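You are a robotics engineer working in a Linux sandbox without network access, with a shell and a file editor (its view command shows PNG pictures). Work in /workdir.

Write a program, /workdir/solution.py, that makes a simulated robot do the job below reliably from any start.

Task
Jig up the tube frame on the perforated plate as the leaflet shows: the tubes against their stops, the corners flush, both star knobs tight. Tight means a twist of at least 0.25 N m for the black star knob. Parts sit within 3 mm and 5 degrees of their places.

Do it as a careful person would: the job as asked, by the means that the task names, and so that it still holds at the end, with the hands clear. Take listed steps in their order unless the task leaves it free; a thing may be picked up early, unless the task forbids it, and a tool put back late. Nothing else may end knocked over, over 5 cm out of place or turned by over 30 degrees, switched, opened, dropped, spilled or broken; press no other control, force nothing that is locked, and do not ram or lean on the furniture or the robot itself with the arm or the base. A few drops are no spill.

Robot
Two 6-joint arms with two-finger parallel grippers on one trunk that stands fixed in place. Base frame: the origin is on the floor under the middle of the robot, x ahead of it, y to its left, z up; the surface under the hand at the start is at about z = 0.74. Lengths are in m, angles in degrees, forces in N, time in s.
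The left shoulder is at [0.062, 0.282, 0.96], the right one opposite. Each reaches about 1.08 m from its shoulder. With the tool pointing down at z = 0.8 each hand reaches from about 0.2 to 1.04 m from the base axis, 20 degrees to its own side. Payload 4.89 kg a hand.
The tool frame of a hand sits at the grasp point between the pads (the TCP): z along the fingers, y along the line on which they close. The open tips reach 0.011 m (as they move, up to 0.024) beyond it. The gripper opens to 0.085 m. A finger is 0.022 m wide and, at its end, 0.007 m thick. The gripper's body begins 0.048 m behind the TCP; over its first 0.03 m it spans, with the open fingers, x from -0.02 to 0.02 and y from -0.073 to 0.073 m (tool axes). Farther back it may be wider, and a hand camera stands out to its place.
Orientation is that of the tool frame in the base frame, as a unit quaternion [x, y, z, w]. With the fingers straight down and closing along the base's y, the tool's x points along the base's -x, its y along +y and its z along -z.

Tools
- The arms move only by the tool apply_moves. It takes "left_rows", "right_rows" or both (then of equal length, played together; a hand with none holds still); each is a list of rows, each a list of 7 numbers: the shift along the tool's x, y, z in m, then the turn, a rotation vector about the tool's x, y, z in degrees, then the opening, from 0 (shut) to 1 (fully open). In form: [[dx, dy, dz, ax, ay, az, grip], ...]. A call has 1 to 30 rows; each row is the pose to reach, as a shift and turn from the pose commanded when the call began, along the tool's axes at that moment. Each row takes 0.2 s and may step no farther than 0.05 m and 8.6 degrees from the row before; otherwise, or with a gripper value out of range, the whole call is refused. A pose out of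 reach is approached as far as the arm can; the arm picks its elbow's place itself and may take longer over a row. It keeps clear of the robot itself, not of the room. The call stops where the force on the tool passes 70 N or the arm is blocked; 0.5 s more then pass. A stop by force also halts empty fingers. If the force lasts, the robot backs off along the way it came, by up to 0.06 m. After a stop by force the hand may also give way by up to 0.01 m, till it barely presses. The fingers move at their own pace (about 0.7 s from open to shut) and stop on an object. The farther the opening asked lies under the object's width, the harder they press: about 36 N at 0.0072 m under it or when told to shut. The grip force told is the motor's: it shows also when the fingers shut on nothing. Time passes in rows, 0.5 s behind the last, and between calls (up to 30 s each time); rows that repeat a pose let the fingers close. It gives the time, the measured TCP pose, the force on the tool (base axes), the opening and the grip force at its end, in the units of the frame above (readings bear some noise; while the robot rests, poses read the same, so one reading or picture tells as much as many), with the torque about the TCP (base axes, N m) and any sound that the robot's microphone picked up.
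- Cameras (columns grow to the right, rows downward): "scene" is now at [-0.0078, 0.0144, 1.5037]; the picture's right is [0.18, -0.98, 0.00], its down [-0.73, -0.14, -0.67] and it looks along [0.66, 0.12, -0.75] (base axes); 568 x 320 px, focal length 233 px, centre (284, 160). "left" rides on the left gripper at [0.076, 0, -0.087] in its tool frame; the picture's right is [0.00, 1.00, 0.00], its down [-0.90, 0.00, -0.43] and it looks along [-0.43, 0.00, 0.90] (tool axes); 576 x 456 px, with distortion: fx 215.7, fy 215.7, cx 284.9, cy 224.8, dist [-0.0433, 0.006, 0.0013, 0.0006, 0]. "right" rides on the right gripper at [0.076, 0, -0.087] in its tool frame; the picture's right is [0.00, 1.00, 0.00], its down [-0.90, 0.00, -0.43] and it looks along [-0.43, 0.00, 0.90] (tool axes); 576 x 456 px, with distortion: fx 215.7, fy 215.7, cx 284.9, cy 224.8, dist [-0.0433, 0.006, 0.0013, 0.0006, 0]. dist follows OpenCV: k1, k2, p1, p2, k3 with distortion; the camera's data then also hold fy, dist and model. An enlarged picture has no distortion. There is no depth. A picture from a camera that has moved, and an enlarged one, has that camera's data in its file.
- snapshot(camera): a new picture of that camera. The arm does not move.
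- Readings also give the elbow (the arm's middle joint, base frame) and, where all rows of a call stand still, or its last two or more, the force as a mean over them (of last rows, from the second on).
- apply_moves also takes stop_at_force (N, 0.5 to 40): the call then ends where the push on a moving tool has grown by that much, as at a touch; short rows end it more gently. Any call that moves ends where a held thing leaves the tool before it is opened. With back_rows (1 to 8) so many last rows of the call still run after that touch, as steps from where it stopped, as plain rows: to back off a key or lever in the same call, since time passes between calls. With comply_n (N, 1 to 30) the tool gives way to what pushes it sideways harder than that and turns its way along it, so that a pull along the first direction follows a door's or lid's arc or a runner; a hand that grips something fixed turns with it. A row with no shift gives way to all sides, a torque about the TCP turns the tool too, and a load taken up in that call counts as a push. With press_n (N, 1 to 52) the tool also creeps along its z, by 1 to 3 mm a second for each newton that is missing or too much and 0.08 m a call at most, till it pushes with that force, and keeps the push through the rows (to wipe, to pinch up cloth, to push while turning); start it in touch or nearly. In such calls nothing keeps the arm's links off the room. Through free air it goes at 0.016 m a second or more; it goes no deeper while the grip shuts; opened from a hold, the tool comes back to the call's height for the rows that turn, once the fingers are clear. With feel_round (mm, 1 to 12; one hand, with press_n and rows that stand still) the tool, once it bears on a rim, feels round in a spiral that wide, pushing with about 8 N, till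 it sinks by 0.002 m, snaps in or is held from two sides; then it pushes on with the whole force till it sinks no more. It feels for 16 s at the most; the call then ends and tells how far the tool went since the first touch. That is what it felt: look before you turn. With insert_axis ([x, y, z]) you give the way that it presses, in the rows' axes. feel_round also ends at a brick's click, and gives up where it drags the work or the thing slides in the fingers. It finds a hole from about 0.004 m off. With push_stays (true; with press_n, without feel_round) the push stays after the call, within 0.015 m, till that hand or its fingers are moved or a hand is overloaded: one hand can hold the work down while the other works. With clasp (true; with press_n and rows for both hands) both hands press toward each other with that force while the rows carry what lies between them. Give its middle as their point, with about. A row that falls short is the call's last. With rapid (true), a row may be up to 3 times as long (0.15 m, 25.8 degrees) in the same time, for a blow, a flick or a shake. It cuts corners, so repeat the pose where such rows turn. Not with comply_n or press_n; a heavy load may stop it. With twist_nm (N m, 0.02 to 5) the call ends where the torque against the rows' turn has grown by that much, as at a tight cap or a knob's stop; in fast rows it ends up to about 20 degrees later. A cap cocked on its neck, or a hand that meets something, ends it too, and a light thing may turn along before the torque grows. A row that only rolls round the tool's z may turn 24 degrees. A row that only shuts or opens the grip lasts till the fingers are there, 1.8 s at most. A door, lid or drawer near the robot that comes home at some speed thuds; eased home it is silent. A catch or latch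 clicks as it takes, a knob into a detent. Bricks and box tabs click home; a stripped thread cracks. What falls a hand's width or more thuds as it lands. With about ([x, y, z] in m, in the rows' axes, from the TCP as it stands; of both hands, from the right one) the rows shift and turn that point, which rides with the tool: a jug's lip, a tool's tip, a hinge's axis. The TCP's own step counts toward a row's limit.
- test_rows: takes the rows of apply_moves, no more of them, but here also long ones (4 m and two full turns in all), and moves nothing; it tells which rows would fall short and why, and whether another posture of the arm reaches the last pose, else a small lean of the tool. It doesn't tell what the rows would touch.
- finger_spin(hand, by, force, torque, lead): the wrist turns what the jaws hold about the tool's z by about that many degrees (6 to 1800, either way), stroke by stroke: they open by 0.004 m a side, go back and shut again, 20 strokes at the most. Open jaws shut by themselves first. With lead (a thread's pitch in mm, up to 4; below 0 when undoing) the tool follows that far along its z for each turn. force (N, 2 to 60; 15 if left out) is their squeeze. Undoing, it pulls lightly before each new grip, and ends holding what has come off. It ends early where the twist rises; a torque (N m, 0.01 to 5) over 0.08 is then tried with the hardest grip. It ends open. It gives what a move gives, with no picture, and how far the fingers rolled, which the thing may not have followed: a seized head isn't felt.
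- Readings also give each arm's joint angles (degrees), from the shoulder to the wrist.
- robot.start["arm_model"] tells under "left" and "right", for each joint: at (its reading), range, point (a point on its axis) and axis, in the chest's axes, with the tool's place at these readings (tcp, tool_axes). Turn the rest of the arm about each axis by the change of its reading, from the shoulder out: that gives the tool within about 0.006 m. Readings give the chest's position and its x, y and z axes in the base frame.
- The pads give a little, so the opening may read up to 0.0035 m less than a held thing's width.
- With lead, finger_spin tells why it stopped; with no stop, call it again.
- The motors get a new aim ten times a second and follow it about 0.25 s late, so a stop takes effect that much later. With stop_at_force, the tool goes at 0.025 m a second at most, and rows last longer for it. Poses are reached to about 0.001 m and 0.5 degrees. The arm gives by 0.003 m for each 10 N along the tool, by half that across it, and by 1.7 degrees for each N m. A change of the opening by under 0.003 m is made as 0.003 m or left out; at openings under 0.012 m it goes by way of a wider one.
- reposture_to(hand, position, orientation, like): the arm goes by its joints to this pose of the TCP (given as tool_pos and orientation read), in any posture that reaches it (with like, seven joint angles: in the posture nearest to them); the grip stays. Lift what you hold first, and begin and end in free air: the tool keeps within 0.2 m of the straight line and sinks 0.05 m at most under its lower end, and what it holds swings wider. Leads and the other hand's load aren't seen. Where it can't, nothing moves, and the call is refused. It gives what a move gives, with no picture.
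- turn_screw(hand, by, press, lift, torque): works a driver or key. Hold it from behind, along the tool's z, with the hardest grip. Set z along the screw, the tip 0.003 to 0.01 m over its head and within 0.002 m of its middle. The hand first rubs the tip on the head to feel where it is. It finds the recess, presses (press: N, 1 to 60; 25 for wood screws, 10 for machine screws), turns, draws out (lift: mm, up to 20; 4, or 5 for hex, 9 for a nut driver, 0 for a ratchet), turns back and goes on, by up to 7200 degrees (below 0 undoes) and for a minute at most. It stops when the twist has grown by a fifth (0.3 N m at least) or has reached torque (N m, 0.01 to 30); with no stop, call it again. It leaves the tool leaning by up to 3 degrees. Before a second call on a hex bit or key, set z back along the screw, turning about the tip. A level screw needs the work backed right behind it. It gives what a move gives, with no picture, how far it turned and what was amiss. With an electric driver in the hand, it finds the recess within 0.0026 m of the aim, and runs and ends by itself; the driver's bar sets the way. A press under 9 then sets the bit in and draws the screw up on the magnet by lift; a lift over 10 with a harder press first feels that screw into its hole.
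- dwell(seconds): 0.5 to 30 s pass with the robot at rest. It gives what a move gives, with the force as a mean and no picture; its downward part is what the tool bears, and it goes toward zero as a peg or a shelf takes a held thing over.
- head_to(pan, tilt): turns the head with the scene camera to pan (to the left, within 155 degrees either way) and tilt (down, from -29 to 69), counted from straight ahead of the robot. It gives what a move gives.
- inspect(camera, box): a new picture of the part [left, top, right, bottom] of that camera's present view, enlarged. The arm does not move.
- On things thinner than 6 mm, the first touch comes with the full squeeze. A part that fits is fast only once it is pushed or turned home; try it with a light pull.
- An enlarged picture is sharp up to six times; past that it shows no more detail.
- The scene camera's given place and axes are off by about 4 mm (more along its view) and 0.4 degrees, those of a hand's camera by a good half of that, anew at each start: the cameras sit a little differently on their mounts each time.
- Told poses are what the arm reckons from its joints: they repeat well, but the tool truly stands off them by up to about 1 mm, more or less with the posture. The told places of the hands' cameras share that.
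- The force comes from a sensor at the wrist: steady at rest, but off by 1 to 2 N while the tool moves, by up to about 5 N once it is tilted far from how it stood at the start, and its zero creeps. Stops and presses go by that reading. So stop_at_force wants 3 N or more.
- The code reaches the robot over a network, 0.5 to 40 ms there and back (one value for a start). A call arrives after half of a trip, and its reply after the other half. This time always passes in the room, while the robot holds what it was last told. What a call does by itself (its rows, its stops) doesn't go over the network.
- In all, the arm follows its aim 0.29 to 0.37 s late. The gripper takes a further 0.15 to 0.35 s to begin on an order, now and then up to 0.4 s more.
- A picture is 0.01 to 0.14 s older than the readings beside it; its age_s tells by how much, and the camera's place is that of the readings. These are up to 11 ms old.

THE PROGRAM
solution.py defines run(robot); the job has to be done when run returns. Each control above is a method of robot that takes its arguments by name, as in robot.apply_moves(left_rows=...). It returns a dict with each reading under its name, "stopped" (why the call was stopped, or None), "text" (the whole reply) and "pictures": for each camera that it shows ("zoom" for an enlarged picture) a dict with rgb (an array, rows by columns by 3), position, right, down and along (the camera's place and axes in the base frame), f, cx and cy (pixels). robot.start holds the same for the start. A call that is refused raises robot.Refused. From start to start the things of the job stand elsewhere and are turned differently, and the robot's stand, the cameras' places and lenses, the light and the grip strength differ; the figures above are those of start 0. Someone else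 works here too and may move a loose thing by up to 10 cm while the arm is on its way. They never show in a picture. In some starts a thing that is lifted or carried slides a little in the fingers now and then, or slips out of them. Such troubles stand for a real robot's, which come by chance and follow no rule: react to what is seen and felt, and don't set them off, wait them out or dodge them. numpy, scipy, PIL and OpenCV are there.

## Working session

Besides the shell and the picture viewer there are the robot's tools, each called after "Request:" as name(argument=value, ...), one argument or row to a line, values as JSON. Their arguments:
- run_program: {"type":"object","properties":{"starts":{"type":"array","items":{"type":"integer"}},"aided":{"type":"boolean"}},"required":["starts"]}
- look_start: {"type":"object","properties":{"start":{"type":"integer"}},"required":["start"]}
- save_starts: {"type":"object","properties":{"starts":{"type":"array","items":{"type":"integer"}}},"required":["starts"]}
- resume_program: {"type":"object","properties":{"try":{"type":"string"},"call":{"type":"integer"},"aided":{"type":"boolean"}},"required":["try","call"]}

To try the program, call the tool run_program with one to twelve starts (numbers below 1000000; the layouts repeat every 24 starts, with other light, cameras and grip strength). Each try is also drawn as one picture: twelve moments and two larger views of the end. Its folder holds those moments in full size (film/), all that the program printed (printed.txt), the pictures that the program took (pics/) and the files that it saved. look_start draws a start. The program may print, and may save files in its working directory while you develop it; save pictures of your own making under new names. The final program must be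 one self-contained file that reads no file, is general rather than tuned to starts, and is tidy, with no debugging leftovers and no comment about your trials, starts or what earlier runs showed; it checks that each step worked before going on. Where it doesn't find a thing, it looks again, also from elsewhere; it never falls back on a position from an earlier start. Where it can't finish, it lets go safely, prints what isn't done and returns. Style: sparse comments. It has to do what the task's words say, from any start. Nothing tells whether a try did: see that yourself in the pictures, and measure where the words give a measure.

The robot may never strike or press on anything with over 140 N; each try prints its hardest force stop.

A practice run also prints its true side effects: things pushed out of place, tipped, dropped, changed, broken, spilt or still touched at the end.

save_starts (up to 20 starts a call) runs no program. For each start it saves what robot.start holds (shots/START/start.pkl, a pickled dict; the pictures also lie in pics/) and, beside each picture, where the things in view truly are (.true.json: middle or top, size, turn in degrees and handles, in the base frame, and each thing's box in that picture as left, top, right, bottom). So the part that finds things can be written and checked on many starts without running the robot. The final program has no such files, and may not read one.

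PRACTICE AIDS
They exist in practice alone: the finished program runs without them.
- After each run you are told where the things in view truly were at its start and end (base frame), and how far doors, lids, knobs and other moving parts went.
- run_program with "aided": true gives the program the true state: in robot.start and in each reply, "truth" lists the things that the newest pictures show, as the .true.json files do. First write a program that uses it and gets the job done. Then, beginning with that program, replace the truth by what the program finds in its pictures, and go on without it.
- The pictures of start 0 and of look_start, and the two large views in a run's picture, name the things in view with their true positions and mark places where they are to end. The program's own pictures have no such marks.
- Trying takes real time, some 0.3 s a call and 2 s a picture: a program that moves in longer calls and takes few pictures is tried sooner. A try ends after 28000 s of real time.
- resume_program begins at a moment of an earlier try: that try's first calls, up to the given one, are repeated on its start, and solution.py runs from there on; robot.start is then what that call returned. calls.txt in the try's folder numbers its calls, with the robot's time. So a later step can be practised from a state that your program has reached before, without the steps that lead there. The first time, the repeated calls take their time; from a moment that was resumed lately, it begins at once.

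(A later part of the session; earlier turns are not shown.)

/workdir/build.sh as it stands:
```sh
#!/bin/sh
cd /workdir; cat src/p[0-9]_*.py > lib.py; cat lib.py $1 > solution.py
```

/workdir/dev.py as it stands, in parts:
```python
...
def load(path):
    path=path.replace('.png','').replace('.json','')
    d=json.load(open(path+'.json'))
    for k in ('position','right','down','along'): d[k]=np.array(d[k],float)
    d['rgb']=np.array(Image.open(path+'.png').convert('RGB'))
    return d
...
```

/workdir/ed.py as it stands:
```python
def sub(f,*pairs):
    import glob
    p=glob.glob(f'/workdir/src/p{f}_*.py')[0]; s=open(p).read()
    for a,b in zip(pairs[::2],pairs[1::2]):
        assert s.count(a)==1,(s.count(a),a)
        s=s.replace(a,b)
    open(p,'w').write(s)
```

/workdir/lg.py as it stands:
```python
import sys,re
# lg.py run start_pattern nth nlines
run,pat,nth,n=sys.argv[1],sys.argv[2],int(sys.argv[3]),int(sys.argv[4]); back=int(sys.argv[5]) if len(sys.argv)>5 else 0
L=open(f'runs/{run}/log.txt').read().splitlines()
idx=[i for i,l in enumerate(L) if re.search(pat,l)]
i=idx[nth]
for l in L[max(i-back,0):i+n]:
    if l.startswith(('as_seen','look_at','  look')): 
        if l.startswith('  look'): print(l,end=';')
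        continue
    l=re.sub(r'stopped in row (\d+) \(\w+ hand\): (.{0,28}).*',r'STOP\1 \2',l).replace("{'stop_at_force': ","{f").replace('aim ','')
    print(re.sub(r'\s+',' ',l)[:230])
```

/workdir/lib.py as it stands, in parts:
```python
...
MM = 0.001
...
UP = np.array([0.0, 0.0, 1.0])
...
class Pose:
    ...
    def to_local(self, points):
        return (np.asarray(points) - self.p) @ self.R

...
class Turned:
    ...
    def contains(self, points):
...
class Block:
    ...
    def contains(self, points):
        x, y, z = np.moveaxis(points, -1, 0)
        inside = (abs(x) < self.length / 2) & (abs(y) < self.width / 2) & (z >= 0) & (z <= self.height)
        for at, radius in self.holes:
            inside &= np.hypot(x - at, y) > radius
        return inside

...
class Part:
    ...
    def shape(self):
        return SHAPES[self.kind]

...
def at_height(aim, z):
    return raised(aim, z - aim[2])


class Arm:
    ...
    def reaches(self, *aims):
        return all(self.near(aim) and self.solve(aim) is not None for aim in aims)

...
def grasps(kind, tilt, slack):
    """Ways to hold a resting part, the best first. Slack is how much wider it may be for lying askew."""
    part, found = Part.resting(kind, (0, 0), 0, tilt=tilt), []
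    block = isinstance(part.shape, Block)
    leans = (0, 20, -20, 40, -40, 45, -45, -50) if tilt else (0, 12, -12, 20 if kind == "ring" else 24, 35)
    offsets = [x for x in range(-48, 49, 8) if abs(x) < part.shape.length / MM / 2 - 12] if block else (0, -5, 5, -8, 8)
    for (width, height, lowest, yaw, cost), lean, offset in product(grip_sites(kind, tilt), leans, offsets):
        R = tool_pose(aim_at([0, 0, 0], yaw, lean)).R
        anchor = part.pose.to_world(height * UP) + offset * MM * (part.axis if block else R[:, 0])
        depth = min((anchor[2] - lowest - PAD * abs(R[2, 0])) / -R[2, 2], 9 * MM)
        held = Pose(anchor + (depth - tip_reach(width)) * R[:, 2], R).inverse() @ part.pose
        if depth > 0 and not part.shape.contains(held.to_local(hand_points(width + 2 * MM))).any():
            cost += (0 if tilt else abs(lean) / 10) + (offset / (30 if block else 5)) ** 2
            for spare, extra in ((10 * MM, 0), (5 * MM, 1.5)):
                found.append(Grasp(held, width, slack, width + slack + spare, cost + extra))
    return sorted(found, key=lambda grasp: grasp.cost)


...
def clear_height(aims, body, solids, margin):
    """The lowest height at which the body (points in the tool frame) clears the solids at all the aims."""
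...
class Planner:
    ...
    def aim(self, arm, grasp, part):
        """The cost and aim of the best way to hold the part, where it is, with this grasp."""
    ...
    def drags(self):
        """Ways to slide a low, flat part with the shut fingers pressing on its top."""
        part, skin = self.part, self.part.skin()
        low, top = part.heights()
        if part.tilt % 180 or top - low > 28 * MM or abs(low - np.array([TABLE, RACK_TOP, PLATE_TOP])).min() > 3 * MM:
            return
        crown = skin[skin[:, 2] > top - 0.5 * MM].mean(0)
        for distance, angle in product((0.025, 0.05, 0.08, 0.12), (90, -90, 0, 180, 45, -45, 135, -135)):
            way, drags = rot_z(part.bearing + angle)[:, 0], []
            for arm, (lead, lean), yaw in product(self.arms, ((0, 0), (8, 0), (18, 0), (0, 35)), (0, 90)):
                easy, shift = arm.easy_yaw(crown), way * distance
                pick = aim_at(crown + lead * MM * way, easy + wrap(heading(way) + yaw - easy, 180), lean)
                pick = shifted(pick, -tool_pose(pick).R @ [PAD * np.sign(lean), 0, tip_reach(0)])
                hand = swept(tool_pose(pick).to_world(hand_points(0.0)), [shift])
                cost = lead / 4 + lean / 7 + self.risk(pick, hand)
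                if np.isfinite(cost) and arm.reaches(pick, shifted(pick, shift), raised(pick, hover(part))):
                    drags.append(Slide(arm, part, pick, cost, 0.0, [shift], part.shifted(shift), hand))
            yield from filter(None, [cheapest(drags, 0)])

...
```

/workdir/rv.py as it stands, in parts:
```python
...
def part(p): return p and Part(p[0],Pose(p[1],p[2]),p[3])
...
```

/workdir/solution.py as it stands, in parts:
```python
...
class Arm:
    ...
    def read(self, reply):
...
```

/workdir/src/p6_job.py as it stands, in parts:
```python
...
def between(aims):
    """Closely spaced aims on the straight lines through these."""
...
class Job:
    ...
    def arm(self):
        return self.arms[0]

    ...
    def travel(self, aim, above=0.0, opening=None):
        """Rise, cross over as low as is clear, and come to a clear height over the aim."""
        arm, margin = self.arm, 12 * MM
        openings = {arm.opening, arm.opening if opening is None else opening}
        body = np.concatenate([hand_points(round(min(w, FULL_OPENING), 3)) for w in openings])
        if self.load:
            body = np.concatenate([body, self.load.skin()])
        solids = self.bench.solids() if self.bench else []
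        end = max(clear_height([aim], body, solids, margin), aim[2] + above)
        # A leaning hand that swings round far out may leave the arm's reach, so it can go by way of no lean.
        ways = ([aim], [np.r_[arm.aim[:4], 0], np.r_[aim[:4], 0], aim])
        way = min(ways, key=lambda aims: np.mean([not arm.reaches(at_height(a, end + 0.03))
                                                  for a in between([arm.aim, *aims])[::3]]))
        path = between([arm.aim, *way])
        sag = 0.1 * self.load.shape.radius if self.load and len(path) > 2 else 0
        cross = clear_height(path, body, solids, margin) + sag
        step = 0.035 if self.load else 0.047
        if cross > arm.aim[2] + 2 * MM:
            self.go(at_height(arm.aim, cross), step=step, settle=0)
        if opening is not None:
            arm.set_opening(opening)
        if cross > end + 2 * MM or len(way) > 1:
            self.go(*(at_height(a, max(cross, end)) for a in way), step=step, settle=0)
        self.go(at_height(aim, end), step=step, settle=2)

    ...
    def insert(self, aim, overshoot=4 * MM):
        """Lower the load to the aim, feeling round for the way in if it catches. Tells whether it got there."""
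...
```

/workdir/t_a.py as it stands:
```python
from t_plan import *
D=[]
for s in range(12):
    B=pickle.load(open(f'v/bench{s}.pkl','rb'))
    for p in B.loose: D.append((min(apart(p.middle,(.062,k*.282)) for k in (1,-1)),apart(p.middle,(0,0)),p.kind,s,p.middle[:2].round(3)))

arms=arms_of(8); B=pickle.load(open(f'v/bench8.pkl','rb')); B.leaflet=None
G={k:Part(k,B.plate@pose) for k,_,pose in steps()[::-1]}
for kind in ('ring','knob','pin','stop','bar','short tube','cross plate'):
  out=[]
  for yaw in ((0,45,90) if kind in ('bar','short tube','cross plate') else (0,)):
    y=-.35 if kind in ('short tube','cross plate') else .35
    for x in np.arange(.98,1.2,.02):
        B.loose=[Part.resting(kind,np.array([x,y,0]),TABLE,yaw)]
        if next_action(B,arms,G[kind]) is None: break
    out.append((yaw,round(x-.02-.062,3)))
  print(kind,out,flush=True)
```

```bash
cd /workdir; python lg.py 029_start105 "^drag .*bar" 0 22; echo ----; python lg.py 029_start105 "^drag .*cross" 0 18; echo; python lg.py 029_start97 "^drag .*cross" 0 18
```

```text
drag [left <bar [0.8742 0.5661 0.746 ] b56.2 t0 m0.70> pick[ 0.8697 0.5652 0.7777 11.226 35. ] shift[array([-0.0245, -0.0049, 0. ])] c7.8]
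 t647.0 l n11 [0.8701 0.5648 0.8773] [11.3 34.7] w40.3 F[ 2.6 2. -0.4] T[-0.22 0.19 -0.08] 
 t648.2 l n3 [0.8694 0.5649 0.8598] [11.3 35.1] w40.3 F[ 2.7 2.2 -0.2] T[-0.25 0.24 -0.12] 
  look #96; confirmed <bar [0.8731 0.5658 0.746 ] b56.2 t0 m0.98> d [-1.14 -0.26 0. ]
 -> look_at [0. 0. 0.]
 t649.9 l n5 [0.8695 0.5651 0.7898] [11.3 35.1] w0.0 F[2.6 2.1 0.2] T[-0.25 0.25 -0.09] 
 t652.1 l n7 {f5} [0.8682 0.5651 0.7761] [11.3 35.2] w0.0 F[2.9 1.9 0. ] T[-0.15 0.12 -0.04] STOP7 the force on the tool change
 t654.7 l n10 {'press_n': 10, 'insert_axis': [0.5762434819793402, 0.0015446422594539433, 0.8172766138564203]} [0.8451 0.5609 0.7759] [11.2 35.7] w0.0 F[6.6 2.7 8.7] T[-0.09 0.01 -0.08] 
step_toward <bar [ 0.6944 -0.0503 0.813 ] b0.0 t0 m0.00>
take [left <bar [0.8496 0.5618 0.746 ] b56.2 t0 m0.70> pick[ 0.8223 0.5211 0.7672 56.1535 24. ] place[ 0.6454 -0.0503 0.8342 0.0056 24. ] open0.050 c4.3]
 t655.7 l n1 [0.8439 0.5607 0.7825] [11.3 35. ] w0.0 F[ 3. 1.9 -3.2] T[-0.22 0.19 -0.1 ] 
 t656.7 l n2 [0.845 0.5602 0.7912] [11.2 36.1] w0.0 F[ 2.4 2.3 -3.3] T[-0.25 0.11 -0.12] 
 t659.1 l n9 [0.823 0.5215 0.8499] [56.2 23.9] w49.9 F[ 1.9 1.5 -0.5] T[-0.18 0.2 0.06] 
  look #97; confirmed None d None
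 ! look_at Surprise('the bar is no longer there')
 ! take Surprise('the bar is no longer there')
 ! step_toward Surprise('the bar is no longer there')
look_again 0
----
drag [right <cross plate [ 0.7326 -0.4263 0.745 ] b-87.3 t0 m0.72> pick[ 0.728 -0.4265 0.7757 2.7142 35. ] shift[array([-0.1199, -0.0057, 0. ])] c3.9]
 t511.0 r n9 [ 0.7264 -0.4266 0.8455] [ 2.4 34.6] w40.3 F[ 1.4 0.2 -0.4] T[-0.02 0.1 0.04] 
 t512.3 r n3 [ 0.7283 -0.4264 0.8404] [ 2.9 35.2] w40.3 F[ 0.9 0.3 -0.3] T[-0.02 0.05 0.03] 
  look #70; confirmed <cross plate [ 0.732 -0.4264 0.745 ] b-87.4 t0 m0.99> d [-0.58 -0.08 0. ]
 -> look_at [0. 0. 0.]
 t514.0 r n5 [ 0.7272 -0.4264 0.7876] [ 2.9 35.2] w0.0 F[ 0.9 -0.1 -0.6] T[0.03 0.04 0.07] 
 t515.8 r n6 {f5} [ 0.7273 -0.427 0.7756] [ 2.4 35.1] w0.0 F[ 0.6 -0.8 0.3] T[0.09 0.02 0.12] STOP6 the force on the tool change
 t522.2 r n29 {'press_n': 10, 'insert_axis': [0.5743790818276981, 0.0006044557596427708, 0.818589216269067]} [ 0.6089 -0.4324 0.7756] [ 2.4 35.6] w0.0 F[ 5.1 0. 11.8] T[0.13 0.09 0.11] 
step_toward <cross plate [0.6944 0.0497 0.795 ] b0.0 t0 m0.00>
take [right <cross plate [ 0.6135 -0.4322 0.745 ] b-87.4 t0 m0.72> pick[ 0.6135 -0.4322 0.764 -87.399 0. ] place[0.6944 0.0497 0.814 0.0056 0. ] open0.050 c0.4]
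 t523.2 r n1 [ 0.6074 -0.4329 0.7835] [ 2.4 35.2] w0.0 F[ 1. -0.5 -1.1] T[0.06 0.03 0.1 ] 
 t527.0 r n16 [ 0.6137 -0.4324 0.829 ] [-87.2 -0.1] w50.6 F[-0.4 0.8 0.1] T[-0.1 -0.06 0. ] 
  look #71; confirmed None d None
 ! look_at Surprise('the cross plate is no longer there')

drag [right <cross plate [ 0.7271 -0.6013 0.745 ] b45.0 t0 m0.65> pick[ 0.7238 -0.5981 0.7757 -44.9989 35. ] shift[array([-0.0849, 0.0849, 0. ])] c4.9]
 t512.3 r n10 [ 0.7257 -0.598 0.8443] [-44.8 35.3] w40.5 F[ 0.2 0.5 -0.7] T[-0.1 -0.02 -0.01] 
 t513.5 r n3 [ 0.7234 -0.598 0.8401] [-45.2 34.9] w40.5 F[0. 0.1 0.3] T[0. 0.01 0.02] 
  look #69; confirmed <cross plate [ 0.7258 -0.6014 0.745 ] b45.2 t0 m0.97> d [-1.25 -0.1 0. ]
 -> look_at [0. 0. 0.]
 t515.2 r n5 [ 0.7234 -0.5978 0.7881] [-44.8 34.9] w0.0 F[-0.1 -0.4 0.4] T[0.08 0.01 0.06] 
 t517.2 r n7 {f5} [ 0.7219 -0.5979 0.7759] [-44.8 35.2] w0.0 F[ 0.1 -0.6 0.9] T[ 0.12 -0.02 0.08] STOP7 the force on the tool change
 t523.6 r n29 {'press_n': 10, 'insert_axis': [0.5762594485537321, 0.0018394218731078993, 0.817264745648386]} [ 0.6387 -0.5142 0.7756] [-44.8 35.8] w0.0 F[ 3. -3.3 10.2] T[ 0. -0.15 0.08] 
step_toward <cross plate [ 0.7956 -0.0501 0.795 ] b0.4 t0 m0.00>
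take [right <cross plate [ 0.6419 -0.5174 0.745 ] b45.2 t0 m0.65> pick[ 0.6194 -0.5401 0.764 45.1797 0. ] place[ 0.7636 -0.0503 0.814 0.4 0. ] open0.050 c1.4]
 t524.6 r n1 [ 0.6375 -0.5133 0.7831] [-44.8 35.2] w0.0 F[ 0.2 -0.2 -0.7] T[-0.01 -0.03 0.02] 
 t528.4 r n16 [ 0.6194 -0.5404 0.8294] [45.2 -0.1] w50.0 F[ 0.2 -0.7 -0.6] T[0.08 0.03 0.01] 
  look #70; confirmed None d None
 ! look_at Surprise('the cross plate is no longer there')
```

```bash
cd /workdir; cat > /tmp/e.py <<'E'
import sys; sys.path.insert(0,'/workdir')
from ed import sub
sub(5,'''            cost += (0 if tilt else abs(lean) / 10) + (offset / (30 if block else 5)) ** 2
''','''            shallow = 0 if block else max(3 - depth / MM, 0)
            cost += (0 if tilt else abs(lean) / 10 + shallow) + (offset / (30 if block else 5)) ** 2
''',
'''        for distance, angle in product((0.025''','''        # A leaning hand reaches farther, but its tips must keep out of holes.
        hollow = not part.shape.contains(part.pose.to_local(crown - UP * MM))
        touches = [*product((0, 8, 18), (0, 90), [0]), (9 * hollow, 0, 35)]
        for distance, angle in product((0.025''',
'''            for arm, (lead, lean), yaw in product(self.arms, ((0, 0), (8, 0), (18, 0), (0, 35)), (0, 90)):
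''','''            for arm, (lead, yaw, lean) in product(self.arms, touches):
''')
sub(6,'''        # A leaning hand that swings round far out may leave the arm's reach, so it can go by way of no lean.
        ways = ([aim], [np.r_[arm.aim[:4], 0], np.r_[aim[:4], 0], aim])
        way = min(ways, key=lambda aims: np.mean([not arm.reaches(at_height(a, end + 0.03))
                                                  for a in between([arm.aim, *aims])[::3]]))
        path = between([arm.aim, *way])
        sag = 0.1 * self.load.shape.radius if self.load and len(path) > 2 else 0
        cross = clear_height(path, body, solids, margin) + sag
''','''
        def route(*way):
            path = between([arm.aim, *way])
            sag = 0.1 * self.load.shape.radius if self.load and len(path) > 2 else 0
            cross = clear_height(path, body, solids, margin) + sag
            return sum(not arm.reaches(at_height(a, max(cross, end))) for a in path[1::2]), way, cross

        beyond, way, cross = route(aim)
        # A leaning hand that swings round far out may leave the arm's reach, so it can go by way of no lean.
        if beyond and (upright := route(np.r_[arm.aim[:4], 0], np.r_[aim[:4], 0], aim))[0] < beyond:
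            _, way, cross = upright
''')
E
python /tmp/e.py; sh build.sh; OMP_NUM_THREADS=1 python t_plan.py 0 1 2 3 4 5 6 7 8 9 10 11; grep -h -B1 -A3 "len(way)" src/p6_job.py | head -20
```

```text
0 2s
1 27s DRAW stop l [-90.  15.] [140.   1.] c9.2 14s; stop l c5.9 [45. 35.]>[-22.  35.] 4s; pin l c4.0 [-7. 24.]>[-22.  24.] 1s; pin r c4.6 [ 0. 12.]>[15. 12.] 1s;
2 3s DRAG long tube r [98.  0.] [  4. -25.] c2.4 0s; bar l c5.5 [9. 0.]>[1. 0.] 0s; DRAW knob l [ 91. -15.] [-0. 34.] c1.2 0s;
3 5s DRAG long tube r [-80.   0.] [  5. -25.] c2.4 0s; knob l c4.2 [-0. 24.]>[-30.  24.] 1s;
4 4s stop90 VIA l c4.5 [-178.   -0.]>[0. 0.] 2s; stop90 VIA l c0.0 [  0. -45.]>[14. 45.] 0s; DRAG long tube r [79.  0.] [ -5. -25.] c2.4 0s;
5 7s long tube l c6.3 [ 1. 35.]>[-89.  35.] 2s; DRAG long tube l [-91.   0.] [ -0. -25.] c2.7 1s;
6 3s long tube l c7.3 [8. 0.]>[-90.   0.] 1s;
7 2s long tube r c4.0 [10. 12.]>[90. 12.] 1s;
8 6s stop90 VIA l c0.1 [27. 45.]>[ 23. -45.] 0s; long tube r c4.2 [-1. 24.]>[90. 24.] 1s; DRAG long tube r [-78.   0.] [  5. -24.] c2.4 0s;
9 9s DRAG long tube r [99.  0.] [  4. -25.] c2.4 0s;
10 4s stop90 VIA l c4.5 [ 1. -0.]>[180.   0.] 1s; stop90 VIA l c0.0 [ -0. -45.]>[22. 45.] 0s;
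11 4s long tube r c6.8 [ 8. 12.]>[90. 12.] 1s; DRAW knob l [90.  0.] [-0. 28.] c1.1 0s;
            arm.set_opening(opening)
        if cross > end + 2 * MM or len(way) > 1:
            self.go(*(at_height(a, max(cross, end)) for a in way), step=step, settle=0)
        self.go(at_height(aim, end), step=step, settle=2)
```

```bash
cd /workdir; cat src_027/p[0-9]_*.py > lib.py; OMP_NUM_THREADS=1 python t_plan.py 1 3 5 8; sh build.sh; python lg.py 025_start57 "^take .*long tube" 0 1; grep -h "^take .*long tube\|^drag" runs/024_start53/log.txt | cut -c1-220; grep -h "^take .*stop\|^draw" runs/024_start49/log.txt | cut -c1-220
```

```text
1 27s DRAW stop l [-90.  15.] [140.   1.] c10.0 14s; stop l c6.6 [-90.  24.]>[-30.  24.] 4s; pin r c4.6 [ 0. 12.]>[15. 12.] 1s;
3 3s DRAG long tube r [-80.   0.] [  5. -25.] c2.4 0s;
5 6s long tube l c7.3 [ 1. 24.]>[-89.  24.] 2s; DRAG long tube l [-91.   0.] [ -0. -25.] c2.7 1s;
8 6s stop90 VIA l c0.1 [27. 45.]>[ 23. -45.] 0s; long tube r c4.2 [-1. 24.]>[90. 24.] 1s; DRAG long tube r [-78.   0.] [  5. -24.] c2.4 0s;
take [right <long tube [ 0.7625 -0.229 0.7525] b1.1 t0 m0.64> pick[ 0.7305 -0.2296 0.7706 1.1327 0. ] place[ 0.7705 0.0188 0.8126 90.2214 0. ] open0.035 c1.9]
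take [left <long tube [ 0.8811 -0.1623  0.7525] b-0.0 t0 m0.83> pick[ 0.8331 -0.1623  0.773  -0.0492 24.    ] place[  0.8704   0.1474   0.815  -90.1255  24.    ] open0.035 c6.2]
take [left <long tube [0.8692 0.1019 0.7945] b90.1 t0 m0.68> pick[  0.8691   0.1339   0.8126 -89.9238   0.    ] place[  0.8703   0.1314   0.8126 -90.1255   0.    ] open0.035 c2.3]
drag [left <long tube [ 0.7524 -0.1018  0.7525] b-1.1 t0 m0.80> pick[  0.7524  -0.1018   0.7887 -91.1356   0.    ] shift[array([-0.0005, -0.025 ,  0.    ])] c2.7]
take [left <long tube [ 0.7528 -0.1262  0.7525] b-1.7 t0 m0.80> pick[ 0.7208 -0.1252  0.7706 -1.7155  0.    ] place[  0.7203   0.1317   0.8126 -90.1255   0.    ] open0.035 c1.7]
take [right <stop [0.6701 0.1807 0.766 ] b0.0 t0 m0.54> pick[ 0.6701  0.1807  0.7926 37.7212  0.    ] place[ 0.6943  0.0504  0.8106 30.2212  0.    ] open0.035 c0.2]
take [right <stop [0.7199 0.1809 0.766 ] b0.0 t0 m0.50> pick[ 0.7199  0.1809  0.7926 30.2212  0.    ] place[ 0.6951 -0.1496  0.8106 15.2212  0.    ] open0.035 c0.4]
take [left <stop [0.7696 0.2307 0.766 ] b0.0 t0 m0.50> pick[ 0.7696  0.2307  0.7926 -7.2788  0.    ] place[  0.7941   0.1008   0.8106 -44.7788   0.    ] open0.035 c0.5]
take [right <stop [0.6699 0.2303 0.766 ] b0.0 t0 m0.52> pick[ 0.6699  0.2303  0.7926 37.7212  0.    ] place[ 0.7953 -0.1992  0.8106 37.7212  0.    ] open0.035 c0.8]
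take [left <stop [0.7196 0.2305 0.766 ] b0.0 t0 m0.44> pick[ 0.7159  0.231   0.7944 -7.2788 12.    ] place[  0.8907   0.0521   0.8124 -14.7788  12.    ] open0.035 c2.0]
draw [left <stop [0.8001 0.1372 0.76  ] b0.0 t0 m0.60> pick[  0.8001   0.143    0.7674 -89.7788  30.    ] shift[array([ 0.16  ,  0.0006, -0.    ]), array([0.16  , 0.0006, 0.    ])] c8.8]
take [left <stop [0.9596 0.1382 0.76  ] b0.0 t0 m0.60> pick[ 0.9441  0.1318  0.789  22.7212 24.    ] place[  0.8805  -0.1405   0.813  -29.7788  24.    ] open0.035 c6.3]
```

```bash
cd /workdir; cat > /tmp/e.py <<'E'
import sys; sys.path.insert(0,'/workdir')
from ed import sub
sub(5,'''            shallow = 0 if block else max(3 - depth / MM, 0)
            cost += (0 if tilt else abs(lean) / 10 + shallow) + (offset / (30 if block else 5)) ** 2
''','''            steep, shallow = abs(lean) / 10 + 2 * (lean > 30), 0 if block else max(3 - depth / MM, 0)
            cost += (0 if tilt else steep + shallow) + (offset / (30 if block else 5)) ** 2
''')
E
python /tmp/e.py; sh build.sh; OMP_NUM_THREADS=1 python t_plan.py 1 3 5 8; OMP_NUM_THREADS=1 timeout 400 python t_a.py
```

```text
1 33s ring VIA l c7.3 [-15.   0.]>[15.  0.] 21s; DRAW stop l [ 90. -15.] [-160.   -1.] c3.3 1s; pin r c4.0 [ 0. 12.]>[15. 12.] 1s; pin l c4.7 [-7. 24.]>[-22.  24.] 1s;
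3 5s DRAG long tube r [-80.   0.] [  5. -25.] c2.4 0s; knob l c4.2 [-0. 24.]>[-30.  24.] 1s;
5 7s long tube l c7.3 [ 1. 24.]>[-89.  24.] 2s; DRAG long tube l [-91.   0.] [ -0. -25.] c2.7 1s;
8 6s stop90 VIA l c0.1 [27. 45.]>[ 23. -45.] 0s; long tube r c4.2 [-1. 24.]>[90. 24.] 1s; DRAG long tube r [-78.   0.] [  5. -24.] c2.4 0s;
ring [(0, np.float64(1.038))]
knob [(0, np.float64(1.038))]
pin [(0, np.float64(1.038))]
stop [(0, np.float64(1.038))]
bar [(0, np.float64(1.038)), (45, np.float64(1.038)), (90, np.float64(1.018))]
short tube [(0, np.float64(1.078)), (45, np.float64(1.038)), (90, np.float64(1.018))]
cross plate [(0, np.float64(1.018)), (45, np.float64(1.018)), (90, np.float64(1.018))]
```

```bash
cd /workdir; cat src/p[0-9]_*.py > lib.py; cat lib.py x_debug.py x_far.py > solution.py
```

```text
(no output)
```

Request:
run_program(
  starts=[121,125,128,129],
  aided=true,
)

```text
start 121: the program ran to its end; ended at 1001 s after 537 calls; force stops 0; side effects: none; picture: runs/030_start121/film.png
truly, at the start (base frame, m): silver stop middle [0.67, 0.23, 0.766], turned -90.0 degrees; silver stop middle [0.67, 0.18, 0.766], turned -90.0 degrees; silver stop middle [0.72, 0.23, 0.766], turned -90.0 degrees; silver stop middle [0.72, 0.18, 0.766], turned -90.0 degrees; silver stop middle [0.77, 0.23, 0.766], turned -90.0 degrees; silver stop middle [0.8, 0.137, 0.76], turned 101.0 degrees; brass locating pin middle [1.008, 0.143, 0.764], turned -10.0 degrees; brass locating pin middle [0.937, -0.052, 0.764], turned 89.0 degrees; long square tube middle [0.763, -0.272, 0.752], turned 4.0 degrees; short square tube middle [0.702, -0.403, 0.752], turned -5.0 degrees; orange clamp bar middle [0.806, 0.296, 0.746], turned 92.0 degrees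; thrust ring middle [0.623, 0.147, 0.744], turned -52.0 degrees; long square tube middle [0.766, -0.334, 0.752], turned 1.0 degrees; short square tube middle [0.94, -0.491, 0.752], turned -174.0 degrees; orange clamp bar middle [0.781, 0.437, 0.746], turned 134.0 degrees; drilled cross plate middle [0.726, -0.6, 0.745], turned 135.0 degrees
truly, at the end (base frame, m): silver stop middle [0.795, -0.2, 0.784], turned -170.0 degrees; silver stop middle [0.695, 0.05, 0.784], turned -81.0 degrees; silver stop middle [0.795, 0.1, 0.784], turned -112.0 degrees; silver stop middle [0.695, -0.15, 0.784], turned -90.0 degrees; silver stop middle [0.895, 0.05, 0.784], turned -99.0 degrees; silver stop middle [0.895, -0.15, 0.784], turned 87.0 degrees; brass locating pin middle [0.845, -0.05, 0.788], turned -25.0 degrees; brass locating pin middle [0.745, -0.05, 0.788], turned 104.0 degrees; long square tube middle [0.87, -0.049, 0.794], turned 90.0 degrees; short square tube middle [0.795, 0.075, 0.794], turned 0.0 degrees; orange clamp bar middle [0.795, -0.151, 0.813], turned 90.0 degrees; thrust ring middle [0.795, 0.05, 0.823], turned -50.0 degrees; long square tube middle [0.72, -0.05, 0.794], turned 90.0 degrees; short square tube middle [0.795, -0.176, 0.794], turned -180.0 degrees; orange clamp bar middle [0.795, 0.05, 0.813], turned 90.0 degrees; thrust ring middle [0.796, -0.15, 0.823], turned -120.0 degrees
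FULL stop
FULL stop
Slide stop [  0.801   0.14    0.767  89.899 -15.   ] [array([-0.16  ,  0.0003,  0.    ]), array([-0.16  ,  0.0003,  0.    ])]
Transfer stop [ 0.63   0.131  0.789 29.899 35.   ] [ 0.882 -0.155  0.813 22.399 35.   ]
Transfer pin [ 1.001  0.143  0.793 -7.601 35.   ] [  0.837  -0.047   0.817 -22.601  35.   ]
stopped in row 5 (right hand): the held thing left the tool; the commanded pose is now the measured one; looking again
STUDY short tube g0.74 at [ 119 -428   12] -> short tube t0 m1.63 | true t90 err [-1  1  0]
Slide cross plate [  0.722  -0.596   0.776 -45.431  35.   ] [array([-0.0561,  0.057 ,  0.    ])]
Slide ring [ 0.961  0.399  0.775  0.    35.   ] [array([-0.08,  0.  ,  0.  ])]
Transfer knob [ 1.002  0.271  0.778 -0.101 35.   ] [  0.788  -0.147   0.875 -30.101  35.   ]
The frame is jigged up and both knobs are tight.

start 125: the program ran to its end; ended at 1029 s after 549 calls; force stops 0; side effects: none; picture: runs/030_start125/film.png
truly, at the start (base frame, m): silver stop middle [0.623, 0.468, 0.76], turned -70.0 degrees; silver stop middle [0.67, 0.33, 0.766], turned -90.0 degrees; silver stop middle [0.72, 0.38, 0.766], turned -90.0 degrees; silver stop middle [0.72, 0.33, 0.766], turned -90.0 degrees; silver stop middle [0.892, 0.392, 0.76], turned 4.0 degrees; silver stop middle [0.77, 0.33, 0.766], turned -90.0 degrees; brass locating pin middle [0.653, 0.597, 0.764], turned -133.0 degrees; brass locating pin middle [1.02, 0.389, 0.764], turned 163.0 degrees; long square tube middle [0.752, -0.102, 0.752], turned -1.0 degrees; short square tube middle [0.688, -0.284, 0.752], turned 135.0 degrees; orange clamp bar middle [0.924, 0.576, 0.746], turned -14.0 degrees; thrust ring middle [0.835, 0.587, 0.744],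 turned 107.0 degrees; long square tube middle [0.881, -0.162, 0.752], turned 0.0 degrees; short square tube middle [0.883, -0.243, 0.752], turned -34.0 degrees; orange clamp bar middle [0.735, 0.51, 0.746], turned -87.0 degrees; thrust ring middle [0.735, 0.603, 0.744], turned -46.0 degrees
truly, at the end (base frame, m): silver stop middle [0.895, 0.2, 0.784], turned -93.0 degrees; silver stop middle [0.695, 0.2, 0.784], turned -98.0 degrees; silver stop middle [0.795, -0.05, 0.784], turned -146.0 degrees; silver stop middle [0.695, 0.0, 0.784], turned -143.0 degrees; silver stop middle [0.895, 0.0, 0.784], turned -30.0 degrees; silver stop middle [0.795, 0.25, 0.784], turned -125.0 degrees; brass locating pin middle [0.745, 0.1, 0.788], turned -178.0 degrees; brass locating pin middle [0.845, 0.1, 0.788], turned 139.0 degrees; long square tube middle [0.72, 0.1, 0.794], turned -90.0 degrees; short square tube middle [0.795, 0.226, 0.794], turned 179.0 degrees; orange clamp bar middle [0.795, -0.001, 0.813], turned -90.0 degrees; thrust ring middle [0.795, -0.001, 0.823], turned 64.0 degrees; long square tube middle [0.87, 0.099, 0.794], turned -90.0 degrees; short square tube middle [0.795, -0.026, 0.794], turned 0.0 degrees; orange clamp bar middle [0.795, 0.2, 0.813], turned -90.0 degrees; thrust ring middle [0.796, 0.2, 0.823], turned -76.0 degrees
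Transfer stop [ 0.881  0.39   0.789  7.412 35.   ] [  0.883   0.004   0.813 -22.588  35.   ]
Transfer pin [ 1.01   0.388  0.793  7.412 35.   ] [  0.838   0.102   0.817 -15.088  35.   ]
Slide long tube [  0.753  -0.102   0.789 -91.065   0.   ] [array([-0.0005, -0.025 ,  0.    ])]
Slide short tube [ 0.879 -0.244  0.791 10.802 35.   ] [array([-0.0246, -0.0047,  0.    ])]
the short tube was missed; looking again
STUDY short tube g0.71 at [ 141 -340   12] -> short tube t0 m1.68 | true t0 err [0 0 0]
FULL short tube
Slide cross plate [  0.827  -0.395   0.776 -13.41   35.   ] [array([-0.1167,  0.0278,  0.    ])]
the cross plate is no longer there; looking again
STUDY cross plate g0.73 at [ -78 -469    5] -> cross plate t0 m1.69
FULL bar
Transfer ring [ 0.83   0.584  0.767 22.412 35.   ] [  0.79    0.002   0.846 -22.588  35.   ]
Transfer knob [ 1.012  0.45   0.778 14.912 35.   ] [  0.789   0.002   0.875 -22.588  35.   ]
The frame is jigged up and both knobs are tight.

start 128: the program ran to its end; ended at 1232 s after 649 calls; force stops 0; side effects: none; picture: runs/030_start128/film.png
truly, at the start (base frame, m): silver stop middle [0.67, 0.28, 0.766], turned -90.0 degrees; silver stop middle [0.619, 0.098, 0.752], turned -63.0 degrees; silver stop middle [0.72, 0.28, 0.766], turned -90.0 degrees; silver stop middle [0.72, 0.23, 0.766], turned -90.0 degrees; silver stop middle [0.77, 0.28, 0.766], turned -90.0 degrees; silver stop middle [0.77, 0.23, 0.766], turned -90.0 degrees; brass locating pin middle [0.927, 0.41, 0.764], turned 131.0 degrees; brass locating pin middle [0.854, 0.226, 0.764], turned -162.0 degrees; long square tube middle [0.763, -0.207, 0.752], turned 12.0 degrees; short square tube middle [0.717, -0.383, 0.752], turned -14.0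 degrees; orange clamp bar middle [0.792, 0.366, 0.746], turned -90.0 degrees; thrust ring middle [0.674, 0.516, 0.744], turned -17.0 degrees; long square tube middle [0.884, -0.298, 0.752], turned -1.0 degrees; short square tube middle [0.95, -0.363, 0.752], turned 18.0 degrees; orange clamp bar middle [0.748, 0.432, 0.746], turned -91.0 degrees; thrust ring middle [0.978, 0.511, 0.744], turned -57.0 degrees
truly, at the end (base frame, m): silver stop middle [0.695, 0.1, 0.784], turned -102.0 degrees; silver stop middle [0.795, -0.15, 0.784], turned 26.0 degrees; silver stop middle [0.695, -0.1, 0.784], turned -103.0 degrees; silver stop middle [0.795, 0.15, 0.784], turned -97.0 degrees; silver stop middle [0.895, 0.1, 0.784], turned -82.0 degrees; silver stop middle [0.895, -0.1, 0.784], turned -101.0 degrees; brass locating pin middle [0.845, 0.0, 0.788], turned 108.0 degrees; brass locating pin middle [0.745, 0.0, 0.788], turned -177.0 degrees; long square tube middle [0.72, 0.0, 0.794], turned 90.0 degrees; short square tube middle [0.794, 0.125, 0.794], turned -1.0 degrees; orange clamp bar middle [0.795, -0.101, 0.813], turned -90.0 degrees; thrust ring middle [0.795, 0.1, 0.823], turned -54.0 degrees; long square tube middle [0.87, 0.0, 0.794], turned 90.0 degrees; short square tube middle [0.795, -0.125, 0.794], turned 0.0 degrees; orange clamp bar middle [0.795, 0.1, 0.813], turned -90.0 degrees; thrust ring middle [0.795, -0.101, 0.823], turned -97.0 degrees
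Transfer stop [ 0.757  0.232  0.795 -7.691 35.   ] [  0.883  -0.096   0.813 -22.691  35.   ]
Transfer pin [ 0.919  0.409  0.793  7.309 35.   ] [  0.838   0.001   0.817 -15.191  35.   ]
Slide long tube [  0.763  -0.207   0.789 -78.382   0.   ] [array([ 0.005 , -0.0245,  0.    ])]
Slide cross plate [ 0.813 -0.541  0.776 11.412 35.   ] [array([-0.1176, -0.0237,  0.    ])]
the cross plate is no longer there; looking again
STUDY cross plate g0.76 at [ -90 -564    5] -> cross plate t0 m1.75
Slide ring [ 0.963  0.512  0.775 -0.    35.   ] [array([-0.08,  0.  ,  0.  ])]
the ring is no longer there; looking again
STUDY ring g0.65 at [181 511   6] -> ring t7 m1.27 | true t0 err [-2  1  2]
Slide ring [ 0.982  0.514  0.778 24.729 35.   ] [array([-0.0227, -0.0105,  0.    ])]
the ring was missed; looking again
STUDY ring g0.65 at [181 511   6] -> ring t7 m1.29 | true t0 err [-1  1  2]
Slide ring [ 0.982  0.514  0.778 19.737 35.   ] [array([-0.113 , -0.0405,  0.    ])]
the ring was missed; looking again
STUDY ring g0.66 at [181 511   4] -> ring t0 m1.18 | true t0 err [-1  1  0]
Transfer ring [ 0.971  0.509  0.767 14.809 35.   ] [  0.79   -0.098   0.846 -22.691  35.   ]
Transfer knob [ 0.974  0.287  0.778 -0.191 35.   ] [  0.789   0.101   0.875 -15.191  35.   ]
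The frame is jigged up and both knobs are tight.

start 129: the program ran to its end; ended at 933 s after 520 calls; force stops 0; side effects: none; picture: runs/030_start129/film.png
truly, at the start (base frame, m): silver stop middle [0.513, 0.296, 0.76], turned 105.0 degrees; silver stop middle [0.57, 0.28, 0.766], turned -90.0 degrees; silver stop middle [0.62, 0.33, 0.766], turned -90.0 degrees; silver stop middle [0.624, 0.238, 0.76], turned -155.0 degrees; silver stop middle [0.67, 0.33, 0.766], turned -90.0 degrees; silver stop middle [0.67, 0.28, 0.766], turned -90.0 degrees; brass locating pin middle [0.733, 0.432, 0.764], turned -127.0 degrees; brass locating pin middle [0.609, 0.535, 0.764], turned -168.0 degrees; long square tube middle [0.701, -0.151, 0.752], turned 8.0 degrees; short square tube middle [0.68, -0.328, 0.752], turned 3.0 degrees; orange clamp bar middle [0.874, 0.567, 0.746], turned 146.0 degrees; long square tube middle [0.762, -0.23, 0.752], turned 1.0 degrees; short square tube middle [0.854, -0.314, 0.752], turned -47.0 degrees; orange clamp bar middle [0.606, 0.432, 0.746], turned 78.0 degrees; thrust ring middle [0.672, 0.569, 0.744], turned 81.0 degrees; drilled cross plate middle [0.733, -0.426, 0.745], turned -177.0 degrees
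truly, at the end (base frame, m): silver stop middle [0.595, -0.05, 0.784], turned 79.0 degrees; silver stop middle [0.595, 0.15, 0.784], turned -97.0 degrees; silver stop middle [0.695, 0.2, 0.784], turned -121.0 degrees; silver stop middle [0.795, -0.05, 0.784], turned -86.0 degrees; silver stop middle [0.795, 0.15, 0.784], turned -98.0 degrees; silver stop middle [0.695, -0.1, 0.784], turned -99.0 degrees; brass locating pin middle [0.745, 0.05, 0.788], turned -149.0 degrees; brass locating pin middle [0.645, 0.05, 0.788], turned 147.0 degrees; long square tube middle [0.62, 0.051, 0.794], turned 90.0 degrees; short square tube middle [0.695, 0.175, 0.794], turned 0.0 degrees; orange clamp bar middle [0.696, -0.05, 0.813], turned 90.0 degrees; thrust ring middle [0.695, -0.051, 0.823], turned -132.0 degrees; long square tube middle [0.77, 0.051, 0.794], turned 90.0 degrees; short square tube middle [0.694, -0.075, 0.794], turned 0.0 degrees; orange clamp bar middle [0.695, 0.15, 0.813], turned 90.0 degrees; thrust ring middle [0.695, 0.15, 0.823], turned 44.0 degrees
Transfer stop [  0.622   0.251   0.789 -82.527  35.   ] [  0.783  -0.045   0.813 -22.527  35.   ]
FULL stop
Transfer pin [ 0.725  0.431  0.793  7.473 35.   ] [  0.737   0.052   0.817 -15.027  35.   ]
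Slide long tube [ 0.7   -0.151  0.789 98.038  0.   ] [array([ 0.0035, -0.0248,  0.    ])]
Slide short tube [ 0.849 -0.313  0.791 -2.572 35.   ] [array([-0.0499,  0.0022,  0.    ])]
Slide cross plate [ 0.727 -0.426  0.776  2.694 35.   ] [array([-0.1199, -0.0056,  0.    ])]
the cross plate is no longer there; looking again
STUDY cross plate g0.74 at [ -78 -482    5] -> cross plate t0 m1.79 | true t0 err [-1  0  0]
Slide bar [ 0.86   0.564  0.778 11.323 35.   ] [array([-0.0245, -0.0049,  0.    ])]
Transfer ring [ 0.829  0.45   0.767 14.973 35.   ] [  0.689  -0.047   0.846 -30.027  35.   ]
Transfer knob [ 0.882  0.353  0.778  7.473 35.   ] [  0.689  -0.047   0.875 -30.027  35.   ]
The frame is jigged up and both knobs are tight.
```

```bash
cd /workdir; sh build.sh; rm -rf src_031; cp -r src src_031; wc solution.py; awk 'length>120' solution.py | wc -l; python - <<'E'
import ast,re,collections
s=open('/workdir/solution.py').read(); t=ast.parse(s)
words=collections.Counter(re.findall(r'\w+',s))
names=[n.name for n in ast.walk(t) if isinstance(n,(ast.FunctionDef,ast.ClassDef))]+[a.asname or a.name for n in ast.walk(t) if isinstance(n,(ast.Import,ast.ImportFrom)) for a in n.names]+[x.id for n in t.body if isinstance(n,ast.Assign) for x in n.targets if isinstance(x,ast.Name)]
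print([n for n in names if words[n]<2])
print(re.findall(r'.*\b(?:open|pickle|truth|print)\(.*',s))
E
grep -n "#" solution.py | grep -v "# ---" | head -30; sed -n '/def travel/,/def park/p' solution.py
```

```text
 1914 11125 89825 solution.py
0
['__matmul__']
['                print(f"{surprise}; looking again")', '            print(f"Stopped: {trouble}")', '    print("Not done: " + ", ".join(left) if left else "The frame is jigged up and both knobs are tight.")']
297:# An upright box with half sizes a and b, or a cylinder of radius a, from its foot to its top.
938:# An aim is [x, y, z, yaw, lean]: the fingers always close along a level line, and lean
939:# tips them about that line, away from the hand's camera.
1107:# Width across the grip, its height on the upright part, and the lowest place for the finger tips (mm).
1324:        # A leaning hand reaches farther, but its tips must keep out of holes.
1468:    # Parts slide downward, so any other shift needs stronger evidence.
1523:        # A leaning hand that swings round far out may leave the arm's reach, so it can go by way of no lean.
    def travel(self, aim, above=0.0, opening=None):
        """Rise, cross over as low as is clear, and come to a clear height over the aim."""
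        arm, margin = self.arm, 12 * MM
        openings = {arm.opening, arm.opening if opening is None else opening}
        body = np.concatenate([hand_points(round(min(w, FULL_OPENING), 3)) for w in openings])
        if self.load:
            body = np.concatenate([body, self.load.skin()])
        solids = self.bench.solids() if self.bench else []
        end = max(clear_height([aim], body, solids, margin), aim[2] + above)

        def route(*way):
            path = between([arm.aim, *way])
            sag = 0.1 * self.load.shape.radius if self.load and len(path) > 2 else 0
            cross = clear_height(path, body, solids, margin) + sag
            return sum(not arm.reaches(at_height(a, max(cross, end))) for a in path[1::2]), way, cross

        beyond, way, cross = route(aim)
        # A leaning hand that swings round far out may leave the arm's reach, so it can go by way of no lean.
        if beyond and (upright := route(np.r_[arm.aim[:4], 0], np.r_[aim[:4], 0], aim))[0] < beyond:
            _, way, cross = upright
        step = 0.035 if self.load else 0.047
        if cross > arm.aim[2] + 2 * MM:
            self.go(at_height(arm.aim, cross), step=step, settle=0)
        if opening is not None:
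            arm.set_opening(opening)
        if cross > end + 2 * MM or len(way) > 1:
            self.go(*(at_height(a, max(cross, end)) for a in way), step=step, settle=0)
        self.go(at_height(aim, end), step=step, settle=2)

    def park(self):
```

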